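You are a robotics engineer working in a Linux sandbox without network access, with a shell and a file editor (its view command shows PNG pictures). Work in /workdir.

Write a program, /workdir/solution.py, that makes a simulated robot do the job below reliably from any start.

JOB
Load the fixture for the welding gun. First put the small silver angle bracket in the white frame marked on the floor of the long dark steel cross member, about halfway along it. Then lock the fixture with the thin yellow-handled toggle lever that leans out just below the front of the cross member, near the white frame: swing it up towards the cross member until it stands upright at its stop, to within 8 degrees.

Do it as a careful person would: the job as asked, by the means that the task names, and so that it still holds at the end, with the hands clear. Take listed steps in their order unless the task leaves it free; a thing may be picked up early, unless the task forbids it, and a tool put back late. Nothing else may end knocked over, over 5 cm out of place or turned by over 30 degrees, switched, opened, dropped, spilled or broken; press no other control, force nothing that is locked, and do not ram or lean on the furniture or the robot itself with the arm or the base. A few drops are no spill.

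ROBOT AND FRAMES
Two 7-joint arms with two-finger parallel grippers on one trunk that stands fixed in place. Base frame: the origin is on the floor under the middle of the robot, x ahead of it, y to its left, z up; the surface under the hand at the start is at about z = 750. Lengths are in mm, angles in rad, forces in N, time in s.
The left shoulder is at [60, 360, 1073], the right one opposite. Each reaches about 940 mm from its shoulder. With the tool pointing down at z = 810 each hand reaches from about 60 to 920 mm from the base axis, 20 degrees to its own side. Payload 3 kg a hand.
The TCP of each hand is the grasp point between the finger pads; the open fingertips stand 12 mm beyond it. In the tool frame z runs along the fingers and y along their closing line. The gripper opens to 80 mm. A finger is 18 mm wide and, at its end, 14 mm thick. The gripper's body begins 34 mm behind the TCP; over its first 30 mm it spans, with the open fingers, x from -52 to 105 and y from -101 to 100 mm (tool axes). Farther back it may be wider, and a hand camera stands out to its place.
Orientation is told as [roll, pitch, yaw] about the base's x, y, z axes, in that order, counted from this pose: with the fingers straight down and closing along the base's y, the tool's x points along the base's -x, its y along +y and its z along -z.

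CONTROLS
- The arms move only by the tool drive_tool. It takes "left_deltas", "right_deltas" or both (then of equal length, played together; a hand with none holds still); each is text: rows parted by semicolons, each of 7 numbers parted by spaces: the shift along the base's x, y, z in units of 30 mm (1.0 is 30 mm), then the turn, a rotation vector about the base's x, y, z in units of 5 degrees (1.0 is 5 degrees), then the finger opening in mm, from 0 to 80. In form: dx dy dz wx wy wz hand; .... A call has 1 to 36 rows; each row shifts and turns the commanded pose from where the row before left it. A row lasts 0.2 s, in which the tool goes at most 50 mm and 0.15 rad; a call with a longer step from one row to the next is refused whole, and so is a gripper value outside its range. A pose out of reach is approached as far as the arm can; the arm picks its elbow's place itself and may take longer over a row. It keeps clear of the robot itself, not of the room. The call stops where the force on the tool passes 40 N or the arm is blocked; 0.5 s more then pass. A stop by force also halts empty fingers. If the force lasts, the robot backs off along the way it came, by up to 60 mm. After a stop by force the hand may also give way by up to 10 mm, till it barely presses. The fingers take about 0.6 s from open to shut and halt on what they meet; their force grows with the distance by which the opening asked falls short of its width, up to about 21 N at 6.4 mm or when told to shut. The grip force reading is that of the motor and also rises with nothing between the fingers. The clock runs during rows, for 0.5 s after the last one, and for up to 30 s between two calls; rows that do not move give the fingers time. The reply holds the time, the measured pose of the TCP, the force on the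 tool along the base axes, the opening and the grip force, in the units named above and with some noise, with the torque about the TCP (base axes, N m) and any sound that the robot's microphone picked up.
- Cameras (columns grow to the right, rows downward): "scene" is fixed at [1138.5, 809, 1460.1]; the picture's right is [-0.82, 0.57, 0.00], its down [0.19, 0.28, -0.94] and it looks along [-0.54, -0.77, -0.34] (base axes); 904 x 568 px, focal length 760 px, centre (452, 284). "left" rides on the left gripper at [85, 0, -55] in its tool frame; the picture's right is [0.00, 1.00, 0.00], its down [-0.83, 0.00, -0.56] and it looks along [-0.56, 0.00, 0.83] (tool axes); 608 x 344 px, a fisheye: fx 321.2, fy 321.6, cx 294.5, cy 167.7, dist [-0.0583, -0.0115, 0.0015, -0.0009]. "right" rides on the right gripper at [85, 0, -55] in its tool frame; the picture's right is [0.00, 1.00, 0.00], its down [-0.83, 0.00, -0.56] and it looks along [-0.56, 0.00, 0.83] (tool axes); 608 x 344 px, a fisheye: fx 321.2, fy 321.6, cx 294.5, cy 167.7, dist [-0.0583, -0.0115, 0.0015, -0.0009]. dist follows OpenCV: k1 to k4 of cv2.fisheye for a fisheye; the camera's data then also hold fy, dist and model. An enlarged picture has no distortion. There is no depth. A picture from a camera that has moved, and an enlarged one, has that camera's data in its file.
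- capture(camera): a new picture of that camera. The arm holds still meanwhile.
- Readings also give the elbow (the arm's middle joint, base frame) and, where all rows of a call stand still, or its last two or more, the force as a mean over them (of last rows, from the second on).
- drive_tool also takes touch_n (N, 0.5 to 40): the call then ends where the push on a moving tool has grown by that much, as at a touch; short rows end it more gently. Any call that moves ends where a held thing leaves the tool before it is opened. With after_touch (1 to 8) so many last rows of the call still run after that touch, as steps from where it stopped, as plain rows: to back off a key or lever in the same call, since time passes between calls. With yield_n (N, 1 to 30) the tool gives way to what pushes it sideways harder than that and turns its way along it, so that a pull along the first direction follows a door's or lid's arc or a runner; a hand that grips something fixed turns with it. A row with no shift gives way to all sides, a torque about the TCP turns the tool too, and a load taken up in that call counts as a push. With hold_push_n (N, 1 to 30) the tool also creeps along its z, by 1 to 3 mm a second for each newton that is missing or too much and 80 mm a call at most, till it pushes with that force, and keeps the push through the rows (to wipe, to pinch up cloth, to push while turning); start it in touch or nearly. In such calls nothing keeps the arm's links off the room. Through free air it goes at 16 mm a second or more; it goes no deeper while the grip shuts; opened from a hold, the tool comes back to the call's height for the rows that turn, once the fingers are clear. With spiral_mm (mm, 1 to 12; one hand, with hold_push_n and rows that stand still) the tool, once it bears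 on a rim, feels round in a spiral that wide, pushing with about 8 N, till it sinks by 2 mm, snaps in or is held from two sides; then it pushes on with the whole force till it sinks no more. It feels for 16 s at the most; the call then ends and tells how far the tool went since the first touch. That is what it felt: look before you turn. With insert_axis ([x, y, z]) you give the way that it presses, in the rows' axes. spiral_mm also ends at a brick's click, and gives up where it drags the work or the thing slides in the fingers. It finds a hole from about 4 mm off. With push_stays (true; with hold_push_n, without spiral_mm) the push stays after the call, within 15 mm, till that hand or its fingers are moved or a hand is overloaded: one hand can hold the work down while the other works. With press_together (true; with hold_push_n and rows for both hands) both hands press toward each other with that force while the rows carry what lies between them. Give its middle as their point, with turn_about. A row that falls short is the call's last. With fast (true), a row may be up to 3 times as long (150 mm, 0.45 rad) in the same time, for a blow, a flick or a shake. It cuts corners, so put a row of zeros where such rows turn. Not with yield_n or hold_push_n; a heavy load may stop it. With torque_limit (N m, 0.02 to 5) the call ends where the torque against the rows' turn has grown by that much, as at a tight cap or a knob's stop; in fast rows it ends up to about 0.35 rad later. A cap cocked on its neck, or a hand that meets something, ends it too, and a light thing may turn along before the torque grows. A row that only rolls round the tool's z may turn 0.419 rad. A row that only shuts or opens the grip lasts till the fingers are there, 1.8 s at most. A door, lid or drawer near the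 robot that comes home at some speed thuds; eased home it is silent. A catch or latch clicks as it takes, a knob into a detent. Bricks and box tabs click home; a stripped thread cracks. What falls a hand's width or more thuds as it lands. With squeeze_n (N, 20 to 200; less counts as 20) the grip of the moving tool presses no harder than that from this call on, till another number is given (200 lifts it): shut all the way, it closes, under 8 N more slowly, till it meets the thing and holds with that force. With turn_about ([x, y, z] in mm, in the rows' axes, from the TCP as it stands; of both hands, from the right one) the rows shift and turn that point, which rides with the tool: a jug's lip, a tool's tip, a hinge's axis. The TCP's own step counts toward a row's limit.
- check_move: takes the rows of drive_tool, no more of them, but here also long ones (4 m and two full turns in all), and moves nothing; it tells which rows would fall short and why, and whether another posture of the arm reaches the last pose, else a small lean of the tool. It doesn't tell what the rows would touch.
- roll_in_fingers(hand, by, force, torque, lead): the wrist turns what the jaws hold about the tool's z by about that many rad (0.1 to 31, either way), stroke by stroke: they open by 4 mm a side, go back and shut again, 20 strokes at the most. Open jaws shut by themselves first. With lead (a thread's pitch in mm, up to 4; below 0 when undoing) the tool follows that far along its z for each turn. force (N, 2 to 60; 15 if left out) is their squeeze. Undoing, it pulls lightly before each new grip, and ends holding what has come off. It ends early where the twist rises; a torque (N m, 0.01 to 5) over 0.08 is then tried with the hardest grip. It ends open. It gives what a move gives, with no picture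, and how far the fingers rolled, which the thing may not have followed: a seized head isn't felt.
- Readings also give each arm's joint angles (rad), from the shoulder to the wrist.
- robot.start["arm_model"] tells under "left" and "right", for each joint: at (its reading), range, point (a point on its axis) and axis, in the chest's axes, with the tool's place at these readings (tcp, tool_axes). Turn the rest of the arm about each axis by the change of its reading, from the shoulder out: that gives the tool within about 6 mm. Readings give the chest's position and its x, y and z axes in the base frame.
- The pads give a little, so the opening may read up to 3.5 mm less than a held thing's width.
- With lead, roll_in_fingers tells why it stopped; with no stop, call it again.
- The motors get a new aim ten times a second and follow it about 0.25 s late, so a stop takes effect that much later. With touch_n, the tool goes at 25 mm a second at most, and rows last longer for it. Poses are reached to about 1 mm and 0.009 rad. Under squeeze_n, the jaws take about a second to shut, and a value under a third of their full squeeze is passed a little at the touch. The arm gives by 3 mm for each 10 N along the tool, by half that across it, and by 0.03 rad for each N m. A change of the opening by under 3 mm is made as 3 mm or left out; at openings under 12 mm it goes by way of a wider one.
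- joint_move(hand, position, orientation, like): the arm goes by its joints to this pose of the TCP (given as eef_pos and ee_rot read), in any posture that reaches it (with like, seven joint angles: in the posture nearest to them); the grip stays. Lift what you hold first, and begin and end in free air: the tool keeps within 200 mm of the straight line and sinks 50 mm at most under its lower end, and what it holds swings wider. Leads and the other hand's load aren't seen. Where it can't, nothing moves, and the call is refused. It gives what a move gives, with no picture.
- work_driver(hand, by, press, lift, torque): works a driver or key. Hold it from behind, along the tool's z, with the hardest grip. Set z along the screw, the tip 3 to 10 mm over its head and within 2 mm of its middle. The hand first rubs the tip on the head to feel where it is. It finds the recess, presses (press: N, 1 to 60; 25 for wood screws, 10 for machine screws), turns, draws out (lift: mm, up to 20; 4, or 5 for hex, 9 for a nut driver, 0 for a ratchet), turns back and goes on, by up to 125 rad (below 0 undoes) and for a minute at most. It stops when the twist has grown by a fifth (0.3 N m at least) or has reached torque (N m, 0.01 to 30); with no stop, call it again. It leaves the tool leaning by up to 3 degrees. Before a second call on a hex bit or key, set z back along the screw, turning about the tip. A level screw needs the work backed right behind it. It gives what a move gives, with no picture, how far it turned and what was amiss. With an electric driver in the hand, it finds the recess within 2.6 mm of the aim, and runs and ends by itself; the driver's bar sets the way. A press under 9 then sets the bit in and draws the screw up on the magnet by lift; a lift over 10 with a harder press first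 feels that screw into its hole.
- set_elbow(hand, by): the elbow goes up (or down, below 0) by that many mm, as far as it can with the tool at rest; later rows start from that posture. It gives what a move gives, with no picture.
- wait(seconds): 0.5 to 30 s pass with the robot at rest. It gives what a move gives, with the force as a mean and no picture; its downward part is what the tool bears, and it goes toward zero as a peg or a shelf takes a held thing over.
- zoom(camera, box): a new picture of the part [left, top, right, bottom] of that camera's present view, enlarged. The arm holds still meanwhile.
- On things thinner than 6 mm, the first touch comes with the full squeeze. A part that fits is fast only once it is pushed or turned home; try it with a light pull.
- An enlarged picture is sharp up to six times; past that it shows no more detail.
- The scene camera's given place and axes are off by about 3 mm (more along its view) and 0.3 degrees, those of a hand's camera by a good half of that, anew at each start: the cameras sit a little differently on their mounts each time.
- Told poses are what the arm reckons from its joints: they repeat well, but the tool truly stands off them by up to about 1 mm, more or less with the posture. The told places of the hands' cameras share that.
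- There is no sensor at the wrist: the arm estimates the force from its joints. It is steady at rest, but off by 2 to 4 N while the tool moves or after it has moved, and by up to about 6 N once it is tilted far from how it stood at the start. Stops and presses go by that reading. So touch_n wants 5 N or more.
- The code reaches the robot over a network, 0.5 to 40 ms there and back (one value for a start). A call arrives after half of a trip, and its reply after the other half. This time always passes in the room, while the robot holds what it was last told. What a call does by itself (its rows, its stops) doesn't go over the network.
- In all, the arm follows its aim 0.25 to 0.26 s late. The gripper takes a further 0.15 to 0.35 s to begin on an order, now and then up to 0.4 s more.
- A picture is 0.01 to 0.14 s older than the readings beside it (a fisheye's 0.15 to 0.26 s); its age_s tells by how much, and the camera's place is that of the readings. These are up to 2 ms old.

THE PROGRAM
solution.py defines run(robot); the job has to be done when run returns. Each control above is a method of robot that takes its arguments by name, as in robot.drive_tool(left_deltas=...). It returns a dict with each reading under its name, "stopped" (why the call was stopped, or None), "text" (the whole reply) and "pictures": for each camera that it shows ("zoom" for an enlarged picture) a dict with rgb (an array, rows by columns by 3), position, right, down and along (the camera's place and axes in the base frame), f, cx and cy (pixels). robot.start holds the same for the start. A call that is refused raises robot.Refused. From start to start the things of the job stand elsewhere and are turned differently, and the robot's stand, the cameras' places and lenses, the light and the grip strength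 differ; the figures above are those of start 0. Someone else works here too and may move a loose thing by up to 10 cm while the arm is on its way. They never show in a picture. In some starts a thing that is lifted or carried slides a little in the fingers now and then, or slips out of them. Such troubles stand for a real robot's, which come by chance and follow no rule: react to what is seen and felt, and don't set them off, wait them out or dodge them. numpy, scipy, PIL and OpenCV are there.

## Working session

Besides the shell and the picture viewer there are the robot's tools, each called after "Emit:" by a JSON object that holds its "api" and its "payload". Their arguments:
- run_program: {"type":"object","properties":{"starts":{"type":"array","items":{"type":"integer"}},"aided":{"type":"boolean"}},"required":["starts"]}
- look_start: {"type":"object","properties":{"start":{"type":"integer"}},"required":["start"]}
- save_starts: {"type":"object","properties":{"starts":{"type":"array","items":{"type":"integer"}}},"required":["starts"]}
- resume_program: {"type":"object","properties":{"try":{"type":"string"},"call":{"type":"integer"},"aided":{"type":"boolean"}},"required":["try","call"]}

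Start 0 reads:
t: 0.0
left_eef_pos: [457.3, 305.5, 1413.8]
left_ee_rot: [0.0, 0.0, -0.002]
left_ft_force: [0.0, 0.0, 0.0]
left_moment: [0.0, 0.0, 0.0]
left_opening: 80.0
left_grip_force: 0.0
left_joint angles: [0.047, -0.291, 0.065, 1.475, 0.021, 1.958, 0.115]
left_elbow: [48.2, 355.0, 1399.1]
right_eef_pos: [462.9, -143.9, 1346.9]
right_ee_rot: [0.0, 0.0, 0.0]
right_ft_force: [0.0, 0.0, 0.0]
right_moment: [0.0, 0.0, 0.0]
right_opening: 80.0
right_grip_force: 0.1
right_joint angles: [0.237, -0.236, 0.208, 1.607, 0.049, 1.765, 0.449]
right_elbow: [60.2, -342.1, 1398.9]
chest position: [0.1, 0.0, 1073.0]
chest axes: [[1.0, -0.0002, 0.0], [0.0002, 1.0, 0.0], [0.0, 0.0, 1.0]]
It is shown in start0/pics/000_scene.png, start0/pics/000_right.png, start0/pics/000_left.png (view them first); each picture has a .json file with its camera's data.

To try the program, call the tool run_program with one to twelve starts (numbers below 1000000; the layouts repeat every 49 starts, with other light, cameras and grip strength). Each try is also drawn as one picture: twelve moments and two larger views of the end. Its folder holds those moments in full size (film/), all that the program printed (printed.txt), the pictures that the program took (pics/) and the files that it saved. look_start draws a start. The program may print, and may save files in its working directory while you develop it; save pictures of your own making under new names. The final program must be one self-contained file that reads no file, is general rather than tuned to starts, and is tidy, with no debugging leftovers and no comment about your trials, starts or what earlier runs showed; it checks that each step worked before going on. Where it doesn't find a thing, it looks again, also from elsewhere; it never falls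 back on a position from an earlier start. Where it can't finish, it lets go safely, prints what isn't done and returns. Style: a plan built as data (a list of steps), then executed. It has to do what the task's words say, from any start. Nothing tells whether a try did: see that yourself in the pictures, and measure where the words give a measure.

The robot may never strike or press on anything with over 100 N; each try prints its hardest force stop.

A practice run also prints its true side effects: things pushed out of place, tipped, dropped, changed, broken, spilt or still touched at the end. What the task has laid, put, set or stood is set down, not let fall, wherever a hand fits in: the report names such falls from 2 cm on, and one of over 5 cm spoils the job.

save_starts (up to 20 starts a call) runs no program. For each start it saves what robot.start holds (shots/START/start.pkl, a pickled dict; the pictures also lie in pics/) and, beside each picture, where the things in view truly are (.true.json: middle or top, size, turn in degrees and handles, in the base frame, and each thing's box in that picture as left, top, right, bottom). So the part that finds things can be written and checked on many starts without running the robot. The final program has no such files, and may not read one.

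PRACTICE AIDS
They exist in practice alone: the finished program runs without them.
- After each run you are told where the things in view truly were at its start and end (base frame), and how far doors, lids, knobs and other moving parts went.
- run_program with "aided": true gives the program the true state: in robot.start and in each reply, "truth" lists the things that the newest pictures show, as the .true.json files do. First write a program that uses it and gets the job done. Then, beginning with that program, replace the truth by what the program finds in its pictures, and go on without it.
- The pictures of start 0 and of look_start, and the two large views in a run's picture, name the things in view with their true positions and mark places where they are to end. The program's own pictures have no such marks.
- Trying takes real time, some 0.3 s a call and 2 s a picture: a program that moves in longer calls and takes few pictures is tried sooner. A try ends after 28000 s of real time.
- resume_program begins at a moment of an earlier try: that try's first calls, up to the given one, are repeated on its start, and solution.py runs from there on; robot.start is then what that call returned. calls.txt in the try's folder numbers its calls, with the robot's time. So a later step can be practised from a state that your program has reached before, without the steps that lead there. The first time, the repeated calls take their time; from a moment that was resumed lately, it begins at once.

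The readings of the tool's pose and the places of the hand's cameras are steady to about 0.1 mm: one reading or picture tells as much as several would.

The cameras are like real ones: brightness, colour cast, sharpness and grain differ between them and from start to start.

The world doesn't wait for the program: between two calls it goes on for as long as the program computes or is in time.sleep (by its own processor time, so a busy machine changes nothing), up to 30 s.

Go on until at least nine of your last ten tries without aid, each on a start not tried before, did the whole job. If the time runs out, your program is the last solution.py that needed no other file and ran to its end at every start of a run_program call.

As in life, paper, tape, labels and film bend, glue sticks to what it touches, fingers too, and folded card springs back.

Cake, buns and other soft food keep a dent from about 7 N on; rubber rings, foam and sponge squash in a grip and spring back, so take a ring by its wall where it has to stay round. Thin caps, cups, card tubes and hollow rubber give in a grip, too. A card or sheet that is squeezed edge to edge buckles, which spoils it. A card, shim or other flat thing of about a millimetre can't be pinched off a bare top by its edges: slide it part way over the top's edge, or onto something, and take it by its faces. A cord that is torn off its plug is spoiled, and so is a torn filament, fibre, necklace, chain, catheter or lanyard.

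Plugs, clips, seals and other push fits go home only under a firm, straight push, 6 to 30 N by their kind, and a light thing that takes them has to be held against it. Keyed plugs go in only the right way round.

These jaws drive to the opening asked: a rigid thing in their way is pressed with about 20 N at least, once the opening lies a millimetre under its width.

```bash
cd /workdir; ls -laR . | head -50; cat start0/pics/*.json; nproc; python3 -c "import cv2, scipy, numpy; print(cv2.__version__, scipy.__version__, numpy.__version__)"
```

```text
.:
total 16
drwxr-xr-x  4 agent agent 4096 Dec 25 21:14 .
drwxr-xr-x 22 root  root  4096 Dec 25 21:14 ..
drwxr-xr-x  2 agent agent 4096 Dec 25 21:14 pics
drwxr-xr-x  3 agent agent 4096 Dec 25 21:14 start0

./pics:
total 8
drwxr-xr-x 2 agent agent 4096 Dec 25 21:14 .
drwxr-xr-x 4 agent agent 4096 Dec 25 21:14 ..

./start0:
total 12
drwxr-xr-x 3 agent agent 4096 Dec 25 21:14 .
drwxr-xr-x 4 agent agent 4096 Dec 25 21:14 ..
drwxr-xr-x 2 agent agent 4096 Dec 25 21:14 pics

./start0/pics:
total 1316
drwxr-xr-x 2 agent agent   4096 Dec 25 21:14 .
drwxr-xr-x 3 agent agent   4096 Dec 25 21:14 ..
-rw-r--r-- 1 agent agent    271 Jan  1  1970 000_left.json
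-rw-r--r-- 1 agent agent 304822 Jan  1  1970 000_left.png
-rw-r--r-- 1 agent agent    273 Jan  1  1970 000_right.json
-rw-r--r-- 1 agent agent 327730 Jan  1  1970 000_right.png
-rw-r--r-- 1 agent agent    195 Jan  1  1970 000_scene.json
-rw-r--r-- 1 agent agent 687791 Jan  1  1970 000_scene.png
{"position": [371.7, 305.4, 1469.1], "right": [0.0019, 1.0, -0.0016], "down": [0.8259, -0.0007, 0.564], "along": [0.564, -0.0024, -0.8259], "f": 321.2, "cx": 294.5, "cy": 167.7, "fy": 321.6, "dist": [-0.0583, -0.0115, 0.0015, -0.0009], "model": "fisheye", "age_s": 0.197}{"position": [377.9, -143.1, 1402.8], "right": [0.001, 1.0, -0.0008], "down": [0.8259, -0.0004, 0.5638], "along": [0.5638, -0.0011, -0.8259], "f": 321.2, "cx": 294.5, "cy": 167.7, "fy": 321.6, "dist": [-0.0583, -0.0115, 0.0015, -0.0009], "model": "fisheye", "age_s": 0.189}{"position": [1138.5, 809.0, 1460.1], "right": [-0.8225, 0.5688, 0.0], "down": [0.1909, 0.276, -0.942], "along": [-0.5358, -0.7748, -0.3356], "f": 760.3, "cx": 452.0, "cy": 284.0, "age_s": 0.039}2
4.12.0 1.16.1 2.3.5
```

View /workdir/start0/pics/000_scene.png

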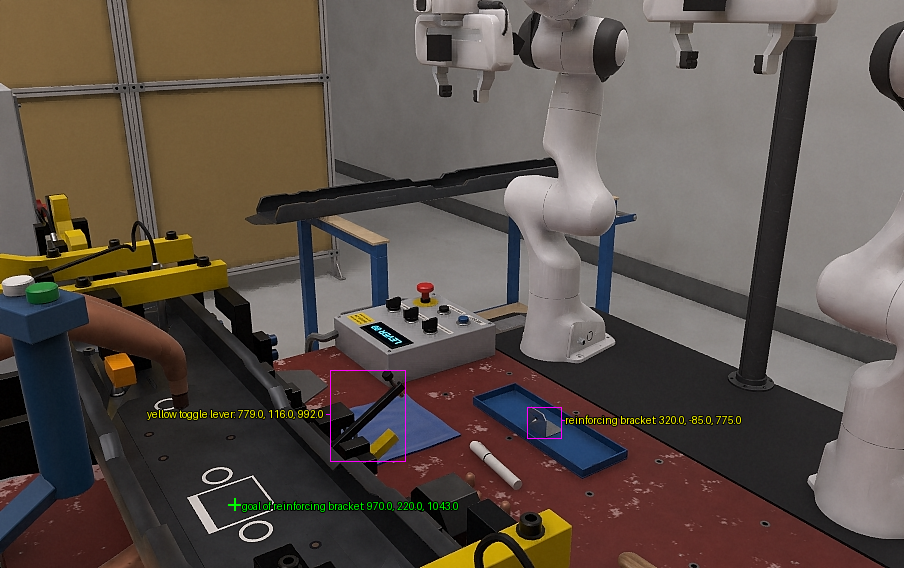

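View /workdir/start0/pics/000_right.png

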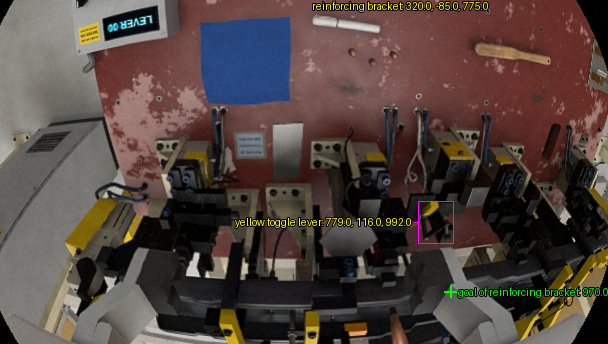

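View /workdir/start0/pics/000_left.png

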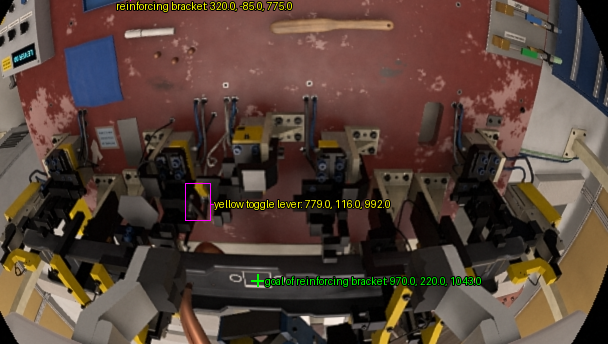

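Emit:
{"api": "save_starts", "payload": {"starts": [0,1,2,3,4,5,6,7,8,9,10,11,12,13,14,15,16,17,18,19]}}

```text
shots/0: start.pkl, pics/000_scene.true.json, pics/000_right.true.json, pics/000_left.true.json
shots/1: start.pkl, pics/000_scene.true.json, pics/000_right.true.json, pics/000_left.true.json
shots/2: start.pkl, pics/000_scene.true.json, pics/000_right.true.json, pics/000_left.true.json
shots/3: start.pkl, pics/000_scene.true.json, pics/000_right.true.json, pics/000_left.true.json
shots/4: start.pkl, pics/000_scene.true.json, pics/000_right.true.json, pics/000_left.true.json
shots/5: start.pkl, pics/000_scene.true.json, pics/000_right.true.json, pics/000_left.true.json
shots/6: start.pkl, pics/000_scene.true.json, pics/000_right.true.json, pics/000_left.true.json
shots/7: start.pkl, pics/000_scene.true.json, pics/000_right.true.json, pics/000_left.true.json
shots/8: start.pkl, pics/000_scene.true.json, pics/000_right.true.json, pics/000_left.true.json
shots/9: start.pkl, pics/000_scene.true.json, pics/000_right.true.json, pics/000_left.true.json
shots/10: start.pkl, pics/000_scene.true.json, pics/000_right.true.json, pics/000_left.true.json
shots/11: start.pkl, pics/000_scene.true.json, pics/000_right.true.json, pics/000_left.true.json
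shots/12: start.pkl, pics/000_scene.true.json, pics/000_right.true.json, pics/000_left.true.json
shots/13: start.pkl, pics/000_scene.true.json, pics/000_right.true.json, pics/000_left.true.json
shots/14: start.pkl, pics/000_scene.true.json, pics/000_right.true.json, pics/000_left.true.json
shots/15: start.pkl, pics/000_scene.true.json, pics/000_right.true.json, pics/000_left.true.json
shots/16: start.pkl, pics/000_scene.true.json, pics/000_right.true.json, pics/000_left.true.json
shots/17: start.pkl, pics/000_scene.true.json, pics/000_right.true.json, pics/000_left.true.json
shots/18: start.pkl, pics/000_scene.true.json, pics/000_right.true.json, pics/000_left.true.json
shots/19: start.pkl, pics/000_scene.true.json, pics/000_right.true.json, pics/000_left.true.json
```

Emit:
{"api": "look_start", "payload": {"start": 1}}

```text
t: 0.0
left_eef_pos: [473.9, 344.6, 1413.8]
left_ee_rot: [0.0, -0.003, 0.0]
left_ft_force: [0.0, 0.0, 0.0]
left_moment: [0.0, 0.0, 0.0]
left_opening: 80.0
left_grip_force: 0.0
left_joint angles: [0.059, -0.253, -0.016, 1.438, -0.005, 1.955, 0.042]
left_elbow: [61.0, 361.1, 1400.0]
right_eef_pos: [335.6, -24.0, 1417.7]
right_ee_rot: [-0.002, 0.0, 0.0]
right_ft_force: [0.0, 0.0, 0.0]
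right_moment: [0.0, 0.0, 0.0]
right_opening: 80.0
right_grip_force: 0.1
right_joint angles: [0.78, -0.176, 0.086, 1.344, 0.016, 1.974, 0.869]
right_elbow: [73.2, -337.1, 1398.8]
chest position: [-0.1, -0.1, 1072.9]
chest axes: [[1.0, 0.0, 0.0], [0.0, 1.0, 0.0], [0.0, 0.0, 1.0]]
pictures: runs/002_start1/pics/000_scene.png, runs/002_start1/pics/000_right.png, runs/002_start1/pics/000_left.png
```

```bash
cd /workdir; ls shots/0 shots/0/pics; for f in shots/0/pics/*.true.json; do echo $f; cat $f; echo; done; python3 -c "
import pickle
d=pickle.load(open('shots/0/start.pkl','rb'))
for k,v in d.items():
    if k=='pictures':
        for c,p in v.items(): print(c,{kk:(vv if kk!='rgb' else vv.shape) for kk,vv in p.items()})
    else: print(repr(k),v)
"
```

```text
shots/0:
pics
start.pkl

shots/0/pics:
000_left.json
000_left.png
000_left.true.json
000_right.json
000_right.png
000_right.true.json
000_scene.json
000_scene.png
000_scene.true.json
shots/0/pics/000_left.true.json
{"time_s": 0.0, "things": [{"name": "reinforcing bracket", "centre": [320.0, -85.0, 775.0], "size": [50.0, 44.0, 44.0], "yaw": -90.0, "tilt": 0, "foot_top_z": [753.0, 797.0], "box": [116, -33, 144, -8]}, {"name": "white frame in the cross member", "top": [970.0, 220.0, 1043.0], "size": [62.0, 56.0], "yaw": -90.0}, {"name": "yellow toggle lever", "centre": [779.0, 116.0, 992.0], "handles": [[761.0, 116.0, 977.0]], "moves": "turns", "axis": [0.0, -1.0, 0.0], "pivot": [804.0, 116.0, 952.0], "now": 60.0, "shut_open": [0.0, 60.0], "box": [185, 183, 210, 220]}]}
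shots/0/pics/000_right.true.json
{"time_s": 0.0, "things": [{"name": "reinforcing bracket", "centre": [320.0, -85.0, 775.0], "size": [50.0, 44.0, 44.0], "yaw": -90.0, "tilt": 0, "foot_top_z": [753.0, 797.0], "box": [312, -56, 339, -35]}, {"name": "white frame in the cross member", "top": [970.0, 220.0, 1043.0], "size": [62.0, 56.0], "yaw": -90.0}, {"name": "yellow toggle lever", "centre": [779.0, 116.0, 992.0], "handles": [[761.0, 116.0, 977.0]], "moves": "turns", "axis": [0.0, -1.0, 0.0], "pivot": [804.0, 116.0, 952.0], "now": 60.0, "shut_open": [0.0, 60.0], "box": [418, 201, 453, 243]}]}
shots/0/pics/000_scene.true.json
{"time_s": 0.0, "things": [{"name": "reinforcing bracket", "centre": [320.0, -85.0, 775.0], "size": [50.0, 44.0, 44.0], "yaw": -90.0, "tilt": 0, "foot_top_z": [753.0, 797.0], "box": [527, 407, 561, 438]}, {"name": "white frame in the cross member", "top": [970.0, 220.0, 1043.0], "size": [62.0, 56.0], "yaw": -90.0}, {"name": "yellow toggle lever", "centre": [779.0, 116.0, 992.0], "handles": [[761.0, 116.0, 977.0]], "moves": "turns", "axis": [0.0, -1.0, 0.0], "pivot": [804.0, 116.0, 952.0], "now": 60.0, "shut_open": [0.0, 60.0], "box": [330, 370, 405, 461]}]}
'stopped' None
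'text' t: 0.0
left_eef_pos: [457.3, 305.5, 1413.8]
left_ee_rot: [0.0, 0.0, -0.002]
left_ft_force: [0.0, 0.0, 0.0]
left_moment: [0.0, 0.0, 0.0]
left_opening: 80.0
left_grip_force: 0.0
left_joint angles: [0.047, -0.291, 0.065, 1.475, 0.021, 1.958, 0.115]
left_elbow: [48.2, 355.0, 1399.1]
right_eef_pos: [462.9, -143.9, 1346.9]
right_ee_rot: [0.0, 0.0, 0.0]
right_ft_force: [0.0, 0.0, 0.0]
right_moment: [0.0, 0.0, 0.0]
right_opening: 80.0
right_grip_force: 0.1
right_joint angles: [0.237, -0.236, 0.208, 1.607, 0.049, 1.765, 0.449]
right_elbow: [60.2, -342.1, 1398.9]
chest position: [0.1, 0.0, 1073.0]
chest axes: [[1.0, -0.0002, 0.0], [0.0002, 1.0, 0.0], [0.0, 0.0, 1.0]]
't' 0.0
'left_eef_pos' [457.3, 305.5, 1413.8]
'left_ee_rot' [0.0, 0.0, -0.002]
'left_ft_force' [0.0, 0.0, 0.0]
'left_moment' [0.0, 0.0, 0.0]
'left_opening' 80.0
'left_grip_force' 0.0
'left_joint angles' [0.047, -0.291, 0.065, 1.475, 0.021, 1.958, 0.115]
'left_elbow' [48.2, 355.0, 1399.1]
'right_eef_pos' [462.9, -143.9, 1346.9]
'right_ee_rot' [0.0, 0.0, 0.0]
'right_ft_force' [0.0, 0.0, 0.0]
'right_moment' [0.0, 0.0, 0.0]
'right_opening' 80.0
'right_grip_force' 0.1
'right_joint angles' [0.237, -0.236, 0.208, 1.607, 0.049, 1.765, 0.449]
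'right_elbow' [60.2, -342.1, 1398.9]
'chest position' [0.1, 0.0, 1073.0]
'chest axes' [[1.0, -0.0002, 0.0], [0.0002, 1.0, 0.0], [0.0, 0.0, 1.0]]
scene {'position': array([1138.5,  809. , 1460.1]), 'right': array([-0.8225,  0.5688,  0.    ]), 'down': array([ 0.1909,  0.276 , -0.942 ]), 'along': array([-0.5358, -0.7748, -0.3356]), 'f': 760.3, 'cx': 452.0, 'cy': 284.0, 'age_s': 0.039, 'rgb': (568, 904, 3)}
right {'position': array([ 377.9, -143.1, 1402.8]), 'right': array([ 1.e-03,  1.e+00, -8.e-04]), 'down': array([ 8.259e-01, -4.000e-04,  5.638e-01]), 'along': array([ 0.5638, -0.0011, -0.8259]), 'f': 321.2, 'cx': 294.5, 'cy': 167.7, 'fy': 321.6, 'dist': array([-0.0583, -0.0115,  0.0015, -0.0009]), 'model': 'fisheye', 'age_s': 0.189, 'rgb': (344, 608, 3)}
left {'position': array([ 371.7,  305.4, 1469.1]), 'right': array([ 0.0019,  1.    , -0.0016]), 'down': array([ 8.259e-01, -7.000e-04,  5.640e-01]), 'along': array([ 0.564 , -0.0024, -0.8259]), 'f': 321.2, 'cx': 294.5, 'cy': 167.7, 'fy': 321.6, 'dist': array([-0.0583, -0.0115,  0.0015, -0.0009]), 'model': 'fisheye', 'age_s': 0.197, 'rgb': (344, 608, 3)}
'arm_model' {'left': {'at': [0.04747, -0.29164, 0.06423, 1.47428, 0.02025, 1.95756, 0.11589], 'range': [[-2.86234, 2.86234], [-1.72788, 1.72788], [-2.86234, 2.86234], [0.10472, 3.03687], [-2.86234, 2.86234], [-0.57596, 3.12414], [-3.64774, 2.07694]], 'point': [[60.0, 360.0, 0.0], [60.0, 360.0, 0.0], [-30.7, 364.3, 302.7], [47.8, 355.3, 326.3], [369.7, 315.9, 547.8], [369.7, 315.9, 547.8], [457.2, 305.6, 440.9]], 'axis': [[0.0, 0.0, -1.0], [0.0474, 0.9989, 0.0], [0.2872, -0.0136, -0.9578], [0.1088, 0.9939, 0.0185], [-0.9196, 0.1077, -0.3779], [0.1165, 0.9932, -0.0003], [-0.0007, 0.0004, 1.0]], 'slides': [False, False, False, False, False, False, False], 'tcp': [457.3, 305.6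, 340.9], 'tool_axes': [[-1.0, 0.0008, -0.0007], [0.0008, 1.0, -0.0004], [0.0007, -0.0004, -1.0]]}, 'right': {'at': [0.23702, -0.23597, 0.20822, 1.60745, 0.04974, 1.76435, 0.44872], 'range': [[-2.86234, 2.86234], [-1.72788, 1.72788], [-2.86234, 2.86234], [0.10472, 3.03687], [-2.86234, 2.86234], [-0.57596, 3.12414], [-3.64774, 2.07694]], 'point': [[60.0, -360.0, 0.0], [60.0, -360.0, 0.0], [-11.8, -377.3, 307.2], [60.5, -342.3, 326.1], [383.9, -182.0, 481.0], [383.9, -182.0, 481.0], [463.2, -143.7, 374.0]], 'axis': [[0.0, 0.0, 1.0], [-0.2348, 0.9721, 0.0], [-0.2272, -0.0549, 0.9723], [-0.425, 0.9039, -0.0483], [0.884, 0.426, 0.1928], [-0.4342, 0.9008, 0.0004], [0.0002, 0.0005, -1.0]], 'slides': [False, False, False, False, False, False, False], 'tcp': [463.2, -143.7, 274.0], 'tool_axes': [[-1.0, -0.0004, -0.0002], [-0.0004, 1.0, 0.0005], [0.0002, 0.0005, -1.0]]}}
```

View /workdir/runs/002_start1/pics/000_scene.png

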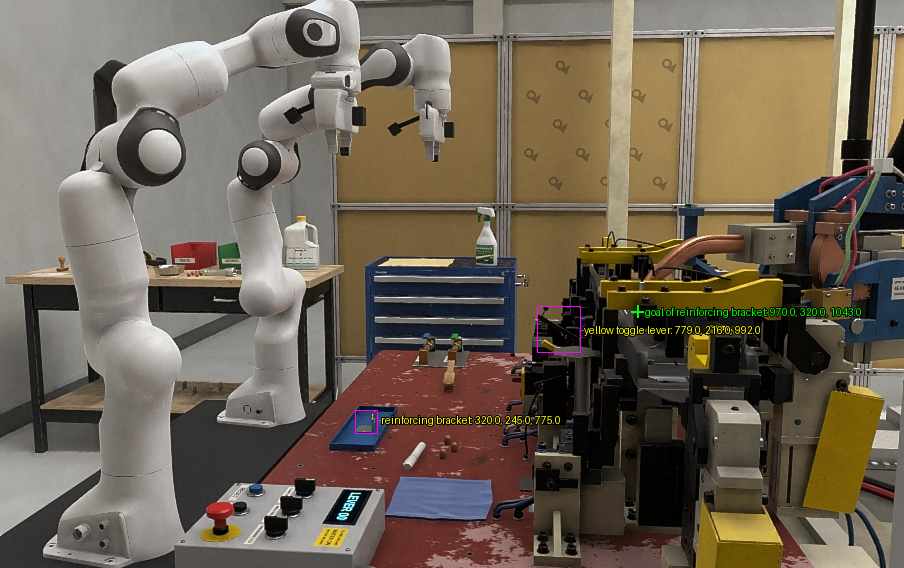

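Emit:
{"api": "save_starts", "payload": {"starts": [20,21,22,23,24,25,26,27,28,29,30,31,32,33,34,35,36,37,38,39]}}

```text
shots/20: start.pkl, pics/000_scene.true.json, pics/000_right.true.json, pics/000_left.true.json
shots/21: start.pkl, pics/000_scene.true.json, pics/000_right.true.json, pics/000_left.true.json
shots/22: start.pkl, pics/000_scene.true.json, pics/000_right.true.json, pics/000_left.true.json
shots/23: start.pkl, pics/000_scene.true.json, pics/000_right.true.json, pics/000_left.true.json
shots/24: start.pkl, pics/000_scene.true.json, pics/000_right.true.json, pics/000_left.true.json
shots/25: start.pkl, pics/000_scene.true.json, pics/000_right.true.json, pics/000_left.true.json
shots/26: start.pkl, pics/000_scene.true.json, pics/000_right.true.json, pics/000_left.true.json
shots/27: start.pkl, pics/000_scene.true.json, pics/000_right.true.json, pics/000_left.true.json
shots/28: start.pkl, pics/000_scene.true.json, pics/000_right.true.json, pics/000_left.true.json
shots/29: start.pkl, pics/000_scene.true.json, pics/000_right.true.json, pics/000_left.true.json
shots/30: start.pkl, pics/000_scene.true.json, pics/000_right.true.json, pics/000_left.true.json
shots/31: start.pkl, pics/000_scene.true.json, pics/000_right.true.json, pics/000_left.true.json
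shots/32: start.pkl, pics/000_scene.true.json, pics/000_right.true.json, pics/000_left.true.json
shots/33: start.pkl, pics/000_scene.true.json, pics/000_right.true.json, pics/000_left.true.json
shots/34: start.pkl, pics/000_scene.true.json, pics/000_right.true.json, pics/000_left.true.json
shots/35: start.pkl, pics/000_scene.true.json, pics/000_right.true.json, pics/000_left.true.json
shots/36: start.pkl, pics/000_scene.true.json, pics/000_right.true.json, pics/000_left.true.json
shots/37: start.pkl, pics/000_scene.true.json, pics/000_right.true.json, pics/000_left.true.json
shots/38: start.pkl, pics/000_scene.true.json, pics/000_right.true.json, pics/000_left.true.json
shots/39: start.pkl, pics/000_scene.true.json, pics/000_right.true.json, pics/000_left.true.json
```

Emit:
{"api": "save_starts", "payload": {"starts": [40,41,42,43,44,45,46,47,48,49,50,51]}}

```text
shots/40: start.pkl, pics/000_scene.true.json, pics/000_right.true.json, pics/000_left.true.json
shots/41: start.pkl, pics/000_scene.true.json, pics/000_right.true.json, pics/000_left.true.json
shots/42: start.pkl, pics/000_scene.true.json, pics/000_right.true.json, pics/000_left.true.json
shots/43: start.pkl, pics/000_scene.true.json, pics/000_right.true.json, pics/000_left.true.json
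shots/44: start.pkl, pics/000_scene.true.json, pics/000_right.true.json, pics/000_left.true.json
shots/45: start.pkl, pics/000_scene.true.json, pics/000_right.true.json, pics/000_left.true.json
shots/46: start.pkl, pics/000_scene.true.json, pics/000_right.true.json, pics/000_left.true.json
shots/47: start.pkl, pics/000_scene.true.json, pics/000_right.true.json, pics/000_left.true.json
shots/48: start.pkl, pics/000_scene.true.json, pics/000_right.true.json, pics/000_left.true.json
shots/49: start.pkl, pics/000_scene.true.json, pics/000_right.true.json, pics/000_left.true.json
shots/50: start.pkl, pics/000_scene.true.json, pics/000_right.true.json, pics/000_left.true.json
shots/51: start.pkl, pics/000_scene.true.json, pics/000_right.true.json, pics/000_left.true.json
```

```bash
cd /workdir; cat > tab.py <<'E'
import json,pickle,glob,os,numpy as np
for s in sorted(int(x) for x in os.listdir('shots')):
    d=pickle.load(open(f'shots/{s}/start.pkl','rb'))
    T={}
    for c in ('scene','left','right'):
        for t in json.load(open(f'shots/{s}/pics/000_{c}.true.json'))['things']: T[t['name']]=t
    b=T.get('reinforcing bracket',{});f=T.get('white frame in the cross member',{});l=T.get('yellow toggle lever',{})
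    print(s,'B',b.get('centre'),b.get('yaw'),b.get('size'),'F',f.get('top'),f.get('yaw'),f.get('size'),'L',l.get('pivot'),l.get('axis'),l.get('now'),'cam',d['pictures']['scene']['position'].round(),'L',np.round(d['left_eef_pos']),'R',np.round(d['right_eef_pos']), [k for k in T if k not in('reinforcing bracket','white frame in the cross member','yellow toggle lever')])
E
python3 tab.py
```

```text
0 B [320.0, -85.0, 775.0] -90.0 [50.0, 44.0, 44.0] F [970.0, 220.0, 1043.0] -90.0 [62.0, 56.0] L [804.0, 116.0, 952.0] [0.0, -1.0, 0.0] 60.0 cam [1138.  809. 1460.] L [ 457.  306. 1414.] R [ 463. -144. 1347.] []
1 B [320.0, 245.0, 775.0] -90.0 [50.0, 44.0, 44.0] F [970.0, 320.0, 1043.0] -90.0 [62.0, 56.0] L [804.0, 216.0, 952.0] [0.0, -1.0, 0.0] 60.0 cam [  722. -1567.  1354.] L [ 474.  345. 1414.] R [ 336.  -24. 1418.] []
2 B [320.0, -26.0, 775.0] -90.0 [50.0, 44.0, 44.0] F [970.0, 220.0, 1043.0] -90.0 [62.0, 56.0] L [804.0, 116.0, 952.0] [0.0, -1.0, 0.0] 60.0 cam [ 703. -855. 1289.] L [ 564.  358. 1334.] R [ 390. -129. 1402.] []
3 B [320.0, 13.0, 775.0] -90.0 [50.0, 44.0, 44.0] F [970.0, 270.0, 1043.0] -90.0 [62.0, 56.0] L [804.0, 166.0, 952.0] [0.0, -1.0, 0.0] 60.0 cam [ 823. 1053. 1360.] L [ 433.  337. 1401.] R [ 474. -101. 1362.] []
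4 B [320.0, 193.0, 775.0] -90.0 [50.0, 44.0, 44.0] F [970.0, 270.0, 1043.0] -90.0 [62.0, 56.0] L [804.0, 166.0, 952.0] [0.0, -1.0, 0.0] 60.0 cam [ 791. 1387. 1535.] L [ 481.  348. 1373.] R [ 475.  -98. 1370.] []
5 B [320.0, 27.0, 775.0] -90.0 [50.0, 44.0, 44.0] F [970.0, 220.0, 1043.0] -90.0 [62.0, 56.0] L [804.0, 116.0, 952.0] [0.0, -1.0, 0.0] 60.0 cam [ 988.  908. 1467.] L [ 425.  233. 1394.] R [ 401.  -88. 1401.] []
6 B [320.0, -78.0, 775.0] -90.0 [50.0, 44.0, 44.0] F [970.0, 220.0, 1043.0] -90.0 [62.0, 56.0] L [804.0, 116.0, 952.0] [0.0, -1.0, 0.0] 60.0 cam [ 915.  942. 1449.] L [ 419.  244. 1352.] R [ 396. -107. 1401.] []
7 B [251.0, 300.0, 775.0] -90.0 [50.0, 44.0, 44.0] F [970.0, 420.0, 1043.0] -90.0 [62.0, 56.0] L [804.0, 316.0, 952.0] [0.0, -1.0, 0.0] 60.0 cam [ 563. -724. 1504.] L [ 485.  472. 1319.] R [ 411.   -5. 1346.] []
8 B [234.0, 100.0, 775.0] -90.0 [50.0, 44.0, 44.0] F [970.0, 220.0, 1043.0] -90.0 [62.0, 56.0] L [804.0, 116.0, 952.0] [0.0, -1.0, 0.0] 60.0 cam [  278. -1620.  1475.] L [ 439.  282. 1384.] R [ 481.  -61. 1342.] []
9 B [320.0, 24.0, 775.0] -90.0 [50.0, 44.0, 44.0] F [970.0, 220.0, 1043.0] -90.0 [62.0, 56.0] L [804.0, 116.0, 952.0] [0.0, -1.0, 0.0] 60.0 cam [ 640. -890. 1320.] L [ 469.  271. 1323.] R [ 475.  -97. 1370.] []
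10 B [320.0, 193.0, 775.0] -90.0 [50.0, 44.0, 44.0] F [970.0, 220.0, 1043.0] -90.0 [62.0, 56.0] L [804.0, 116.0, 952.0] [0.0, -1.0, 0.0] 60.0 cam [ 923. 1011. 1400.] L [ 410.  338. 1363.] R [ 331.  -54. 1405.] []
11 B [379.0, 100.0, 775.0] -90.0 [50.0, 44.0, 44.0] F [970.0, 220.0, 1043.0] -90.0 [62.0, 56.0] L [804.0, 116.0, 952.0] [0.0, -1.0, 0.0] 60.0 cam [ 691. 1012. 1490.] L [ 501.  297. 1369.] R [ 333.  -45. 1411.] []
12 B [320.0, -66.0, 775.0] -90.0 [50.0, 44.0, 44.0] F [970.0, 220.0, 1043.0] -90.0 [62.0, 56.0] L [804.0, 116.0, 952.0] [0.0, -1.0, 0.0] 60.0 cam [1008.  932. 1410.] L [ 473.  327. 1362.] R [ 390. -128. 1416.] []
13 B [320.0, 52.0, 775.0] -90.0 [50.0, 44.0, 44.0] F [970.0, 220.0, 1043.0] -90.0 [62.0, 56.0] L [804.0, 116.0, 952.0] [0.0, -1.0, 0.0] 60.0 cam [ 981.  916. 1480.] L [ 411.  321. 1381.] R [ 468. -127. 1346.] []
14 B [320.0, -86.0, 775.0] -90.0 [50.0, 44.0, 44.0] F [970.0, 220.0, 1043.0] -90.0 [62.0, 56.0] L [804.0, 116.0, 952.0] [0.0, -1.0, 0.0] 60.0 cam [  737. -1624.  1529.] L [ 477.  263. 1372.] R [ 474. -104. 1313.] []
15 B [350.0, 150.0, 775.0] -90.0 [50.0, 44.0, 44.0] F [970.0, 270.0, 1043.0] -90.0 [62.0, 56.0] L [804.0, 166.0, 952.0] [0.0, -1.0, 0.0] 60.0 cam [ 617. 1493. 1331.] L [ 482.  413. 1377.] R [ 482.  -52. 1332.] []
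16 B [320.0, 43.0, 775.0] -90.0 [50.0, 44.0, 44.0] F [970.0, 270.0, 1043.0] -90.0 [62.0, 56.0] L [804.0, 166.0, 952.0] [0.0, -1.0, 0.0] 60.0 cam [ 849. 1032. 1420.] L [ 415.  252. 1371.] R [ 482.  -49. 1320.] []
17 B [320.0, 292.0, 775.0] -90.0 [50.0, 44.0, 44.0] F [970.0, 320.0, 1043.0] -90.0 [62.0, 56.0] L [804.0, 216.0, 952.0] [0.0, -1.0, 0.0] 60.0 cam [ 791. 1091. 1446.] L [ 483.  374. 1403.] R [ 335.  -11. 1392.] []
18 B [354.0, 100.0, 775.0] -90.0 [50.0, 44.0, 44.0] F [970.0, 220.0, 1043.0] -90.0 [62.0, 56.0] L [804.0, 116.0, 952.0] [0.0, -1.0, 0.0] 60.0 cam [  477. -1214.  1348.] L [ 448.  253. 1388.] R [ 407.  -54. 1375.] []
19 B [320.0, 189.0, 775.0] -90.0 [50.0, 44.0, 44.0] F [970.0, 220.0, 1043.0] -90.0 [62.0, 56.0] L [804.0, 116.0, 952.0] [0.0, -1.0, 0.0] 60.0 cam [1264.  700. 1475.] L [ 403.  327. 1382.] R [ 401.  -88. 1403.] []
20 B [368.0, 100.0, 775.0] -90.0 [50.0, 44.0, 44.0] F [970.0, 220.0, 1043.0] -90.0 [62.0, 56.0] L [804.0, 116.0, 952.0] [0.0, -1.0, 0.0] 60.0 cam [ 892.  927. 1500.] L [ 414.  253. 1406.] R [ 401.  -86. 1380.] []
21 B [320.0, 12.0, 775.0] -90.0 [50.0, 44.0, 44.0] F [970.0, 320.0, 1043.0] -90.0 [62.0, 56.0] L [804.0, 216.0, 952.0] [0.0, -1.0, 0.0] 60.0 cam [1057. 1288. 1623.] L [ 426.  350. 1384.] R [ 400.  -91. 1400.] []
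22 B [276.0, 150.0, 775.0] -90.0 [50.0, 44.0, 44.0] F [970.0, 270.0, 1043.0] -90.0 [62.0, 56.0] L [804.0, 166.0, 952.0] [0.0, -1.0, 0.0] 60.0 cam [1319. 1131. 1598.] L [ 468.  375. 1404.] R [ 471. -117. 1364.] []
23 B [320.0, -53.0, 775.0] -90.0 [50.0, 44.0, 44.0] F [970.0, 170.0, 1043.0] -90.0 [62.0, 56.0] L [804.0, 66.0, 952.0] [0.0, -1.0, 0.0] 60.0 cam [1018.  855. 1466.] L [ 488.  273. 1394.] R [ 454. -171. 1405.] []
24 B [320.0, 168.0, 775.0] -90.0 [50.0, 44.0, 44.0] F [970.0, 220.0, 1043.0] -90.0 [62.0, 56.0] L [804.0, 116.0, 952.0] [0.0, -1.0, 0.0] 60.0 cam [1161.  815. 1430.] L [ 514.  317. 1381.] R [ 392. -122. 1399.] []
25 B [274.0, -300.0, 775.0] -90.0 [50.0, 44.0, 44.0] F [970.0, -180.0, 1043.0] -90.0 [62.0, 56.0] L [804.0, -284.0, 952.0] [0.0, -1.0, 0.0] 60.0 cam [  896. -1459.  1502.] L [ 4.110e+02 -1.000e+00  1.365e+03] R [ 394. -438. 1331.] []
26 B [320.0, 299.0, 775.0] -90.0 [50.0, 44.0, 44.0] F [970.0, 320.0, 1043.0] -90.0 [62.0, 56.0] L [804.0, 216.0, 952.0] [0.0, -1.0, 0.0] 60.0 cam [ 815. 1492. 1381.] L [ 444.  454. 1371.] R [ 407.  -54. 1386.] []
27 B [287.0, 100.0, 775.0] -90.0 [50.0, 44.0, 44.0] F [970.0, 220.0, 1043.0] -90.0 [62.0, 56.0] L [804.0, 116.0, 952.0] [0.0, -1.0, 0.0] 60.0 cam [ 857. 1021. 1424.] L [ 454.  350. 1319.] R [ 396. -106. 1410.] []
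28 B [320.0, 42.0, 775.0] -90.0 [50.0, 44.0, 44.0] F [970.0, 320.0, 1043.0] -90.0 [62.0, 56.0] L [804.0, 216.0, 952.0] [0.0, -1.0, 0.0] 60.0 cam [ 958. -678. 1490.] L [ 425.  317. 1335.] R [ 409.  -33. 1350.] []
29 B [351.0, 100.0, 775.0] -90.0 [50.0, 44.0, 44.0] F [970.0, 220.0, 1043.0] -90.0 [62.0, 56.0] L [804.0, 116.0, 952.0] [0.0, -1.0, 0.0] 60.0 cam [1129.  847. 1450.] L [ 512.  292. 1376.] R [ 332.  -47. 1416.] []
30 B [320.0, 11.0, 775.0] -90.0 [50.0, 44.0, 44.0] F [970.0, 220.0, 1043.0] -90.0 [62.0, 56.0] L [804.0, 116.0, 952.0] [0.0, -1.0, 0.0] 60.0 cam [ 709. 1006. 1469.] L [ 430.  225. 1414.] R [ 478.  -83. 1336.] []
31 B [353.0, 100.0, 775.0] -90.0 [50.0, 44.0, 44.0] F [970.0, 220.0, 1043.0] -90.0 [62.0, 56.0] L [804.0, 116.0, 952.0] [0.0, -1.0, 0.0] 60.0 cam [ 546. 1401. 1339.] L [ 466.  255. 1402.] R [ 474. -100. 1359.] []
32 B [320.0, -68.0, 775.0] -90.0 [50.0, 44.0, 44.0] F [970.0, 220.0, 1043.0] -90.0 [62.0, 56.0] L [804.0, 116.0, 952.0] [0.0, -1.0, 0.0] 60.0 cam [ 976.  922. 1502.] L [ 455.  331. 1390.] R [ 475.  -98. 1352.] []
33 B [320.0, 263.0, 775.0] -90.0 [50.0, 44.0, 44.0] F [970.0, 320.0, 1043.0] -90.0 [62.0, 56.0] L [804.0, 216.0, 952.0] [0.0, -1.0, 0.0] 60.0 cam [1246.  757. 1504.] L [ 350.  336. 1415.] R [ 480.  -68. 1320.] []
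34 B [320.0, -95.0, 775.0] -90.0 [50.0, 44.0, 44.0] F [970.0, 220.0, 1043.0] -90.0 [62.0, 56.0] L [804.0, 116.0, 952.0] [0.0, -1.0, 0.0] 60.0 cam [1022.  911. 1373.] L [ 495.  240. 1326.] R [ 475.  -98. 1360.] []
35 B [320.0, 196.0, 775.0] -90.0 [50.0, 44.0, 44.0] F [970.0, 220.0, 1043.0] -90.0 [62.0, 56.0] L [804.0, 116.0, 952.0] [0.0, -1.0, 0.0] 60.0 cam [1113. 1277. 1586.] L [ 516.  375. 1327.] R [ 482.  -49. 1323.] []
36 B [320.0, 269.0, 775.0] -90.0 [50.0, 44.0, 44.0] F [970.0, 420.0, 1043.0] -90.0 [62.0, 56.0] L [804.0, 316.0, 952.0] [0.0, -1.0, 0.0] 60.0 cam [ 744. 1191. 1400.] L [ 404.  360. 1365.] R [ 334.   38. 1369.] []
37 B [320.0, 138.0, 775.0] -90.0 [50.0, 44.0, 44.0] F [970.0, 170.0, 1043.0] -90.0 [62.0, 56.0] L [804.0, 66.0, 952.0] [0.0, -1.0, 0.0] 60.0 cam [ 991.  859. 1503.] L [ 439.  206. 1356.] R [ 402.  -86. 1396.] []
38 B [320.0, -71.0, 775.0] -90.0 [50.0, 44.0, 44.0] F [970.0, 220.0, 1043.0] -90.0 [62.0, 56.0] L [804.0, 116.0, 952.0] [0.0, -1.0, 0.0] 60.0 cam [ 903.  959. 1419.] L [ 395.  280. 1401.] R [ 465. -138. 1380.] []
39 B [320.0, -69.0, 775.0] -90.0 [50.0, 44.0, 44.0] F [970.0, 220.0, 1043.0] -90.0 [62.0, 56.0] L [804.0, 116.0, 952.0] [0.0, -1.0, 0.0] 60.0 cam [1064.  884. 1409.] L [ 453.  265. 1381.] R [ 473. -108. 1329.] []
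40 B [320.0, 165.0, 775.0] -90.0 [50.0, 44.0, 44.0] F [970.0, 320.0, 1043.0] -90.0 [62.0, 56.0] L [804.0, 216.0, 952.0] [0.0, -1.0, 0.0] 60.0 cam [1052. 1009. 1382.] L [ 466.  394. 1416.] R [ 335.  -12. 1384.] []
41 B [320.0, 170.0, 775.0] -90.0 [50.0, 44.0, 44.0] F [970.0, 220.0, 1043.0] -90.0 [62.0, 56.0] L [804.0, 116.0, 952.0] [0.0, -1.0, 0.0] 60.0 cam [ 836. -689. 1460.] L [ 540.  426. 1364.] R [ 482.  -55. 1314.] []
42 B [320.0, 160.0, 775.0] -90.0 [50.0, 44.0, 44.0] F [970.0, 220.0, 1043.0] -90.0 [62.0, 56.0] L [804.0, 116.0, 952.0] [0.0, -1.0, 0.0] 60.0 cam [  132. -1997.  1551.] L [ 460.  378. 1360.] R [ 482.  -55. 1336.] []
43 B [320.0, -103.0, 775.0] -90.0 [50.0, 44.0, 44.0] F [970.0, 170.0, 1043.0] -90.0 [62.0, 56.0] L [804.0, 66.0, 952.0] [0.0, -1.0, 0.0] 60.0 cam [ 502. 1793. 1458.] L [ 478.  292. 1349.] R [ 399.  -98. 1403.] []
44 B [320.0, -69.0, 775.0] -90.0 [50.0, 44.0, 44.0] F [970.0, 220.0, 1043.0] -90.0 [62.0, 56.0] L [804.0, 116.0, 952.0] [0.0, -1.0, 0.0] 60.0 cam [ 732.  982. 1505.] L [ 410.  258. 1363.] R [ 475.  -99. 1310.] []
45 B [320.0, 165.0, 775.0] -90.0 [50.0, 44.0, 44.0] F [970.0, 320.0, 1043.0] -90.0 [62.0, 56.0] L [804.0, 216.0, 952.0] [0.0, -1.0, 0.0] 60.0 cam [ 650. -802. 1402.] L [ 528.  385. 1316.] R [ 404.  -71. 1404.] []
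46 B [320.0, 170.0, 775.0] -90.0 [50.0, 44.0, 44.0] F [970.0, 220.0, 1043.0] -90.0 [62.0, 56.0] L [804.0, 116.0, 952.0] [0.0, -1.0, 0.0] 60.0 cam [ 986.  952. 1373.] L [ 418.  247. 1390.] R [ 406.  -63. 1359.] []
47 B [320.0, 160.0, 775.0] -90.0 [50.0, 44.0, 44.0] F [970.0, 220.0, 1043.0] -90.0 [62.0, 56.0] L [804.0, 116.0, 952.0] [0.0, -1.0, 0.0] 60.0 cam [ 854.  972. 1497.] L [ 439.  299. 1344.] R [ 402.  -87. 1374.] []
48 B [320.0, -53.0, 775.0] -90.0 [50.0, 44.0, 44.0] F [970.0, 220.0, 1043.0] -90.0 [62.0, 56.0] L [804.0, 116.0, 952.0] [0.0, -1.0, 0.0] 60.0 cam [ 823.  997. 1348.] L [ 424.  236. 1355.] R [ 464. -145. 1352.] []
49 B [320.0, -85.0, 775.0] -90.0 [50.0, 44.0, 44.0] F [970.0, 220.0, 1043.0] -90.0 [62.0, 56.0] L [804.0, 116.0, 952.0] [0.0, -1.0, 0.0] 60.0 cam [ 682. -892. 1255.] L [ 449.  301. 1319.] R [ 401.  -89. 1395.] []
50 B [320.0, 245.0, 775.0] -90.0 [50.0, 44.0, 44.0] F [970.0, 320.0, 1043.0] -90.0 [62.0, 56.0] L [804.0, 216.0, 952.0] [0.0, -1.0, 0.0] 60.0 cam [-122. 1327. 1383.] L [ 472.  454. 1326.] R [ 541.  -83. 1312.] []
51 B [320.0, -26.0, 775.0] -90.0 [50.0, 44.0, 44.0] F [970.0, 220.0, 1043.0] -90.0 [62.0, 56.0] L [804.0, 116.0, 952.0] [0.0, -1.0, 0.0] 60.0 cam [1069. 1218. 1572.] L [ 419.  245. 1365.] R [ 500. -154. 1353.] []
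```

```bash
cd /workdir; mkdir -p v; cat > sheet.py <<'E'
import sys,cv2,numpy as np
def sheet(files,out,cols=3,w=600):
    ims=[]
    for f in files:
        im=cv2.imread(f) if isinstance(f,str) else f
        im=cv2.resize(im,(w,int(im.shape[0]*w/im.shape[1])),interpolation=cv2.INTER_AREA if im.shape[1]>w else cv2.INTER_CUBIC)
        if isinstance(f,str): cv2.putText(im,f[-34:],(4,14),0,0.45,(0,255,255),1)
        ims.append(im)
    h=max(i.shape[0] for i in ims)
    ims=[np.pad(i,((0,h-i.shape[0]),(0,0),(0,0))) for i in ims]
    while len(ims)%cols: ims.append(np.zeros_like(ims[0]))
    cv2.imwrite(out,np.vstack([np.hstack(ims[i:i+cols]) for i in range(0,len(ims),cols)]))
if __name__=='__main__':
    sheet(sys.argv[4:],sys.argv[1],int(sys.argv[2]),int(sys.argv[3]))
E
python3 sheet.py v/a.png 3 640 shots/{2,3,5,7,8,11,19,25,28}/pics/000_scene.png
python3 sheet.py v/b.png 3 608 shots/{2,3,5,7,8,11,19,25,28}/pics/000_left.png
```

```text
(no output)
```

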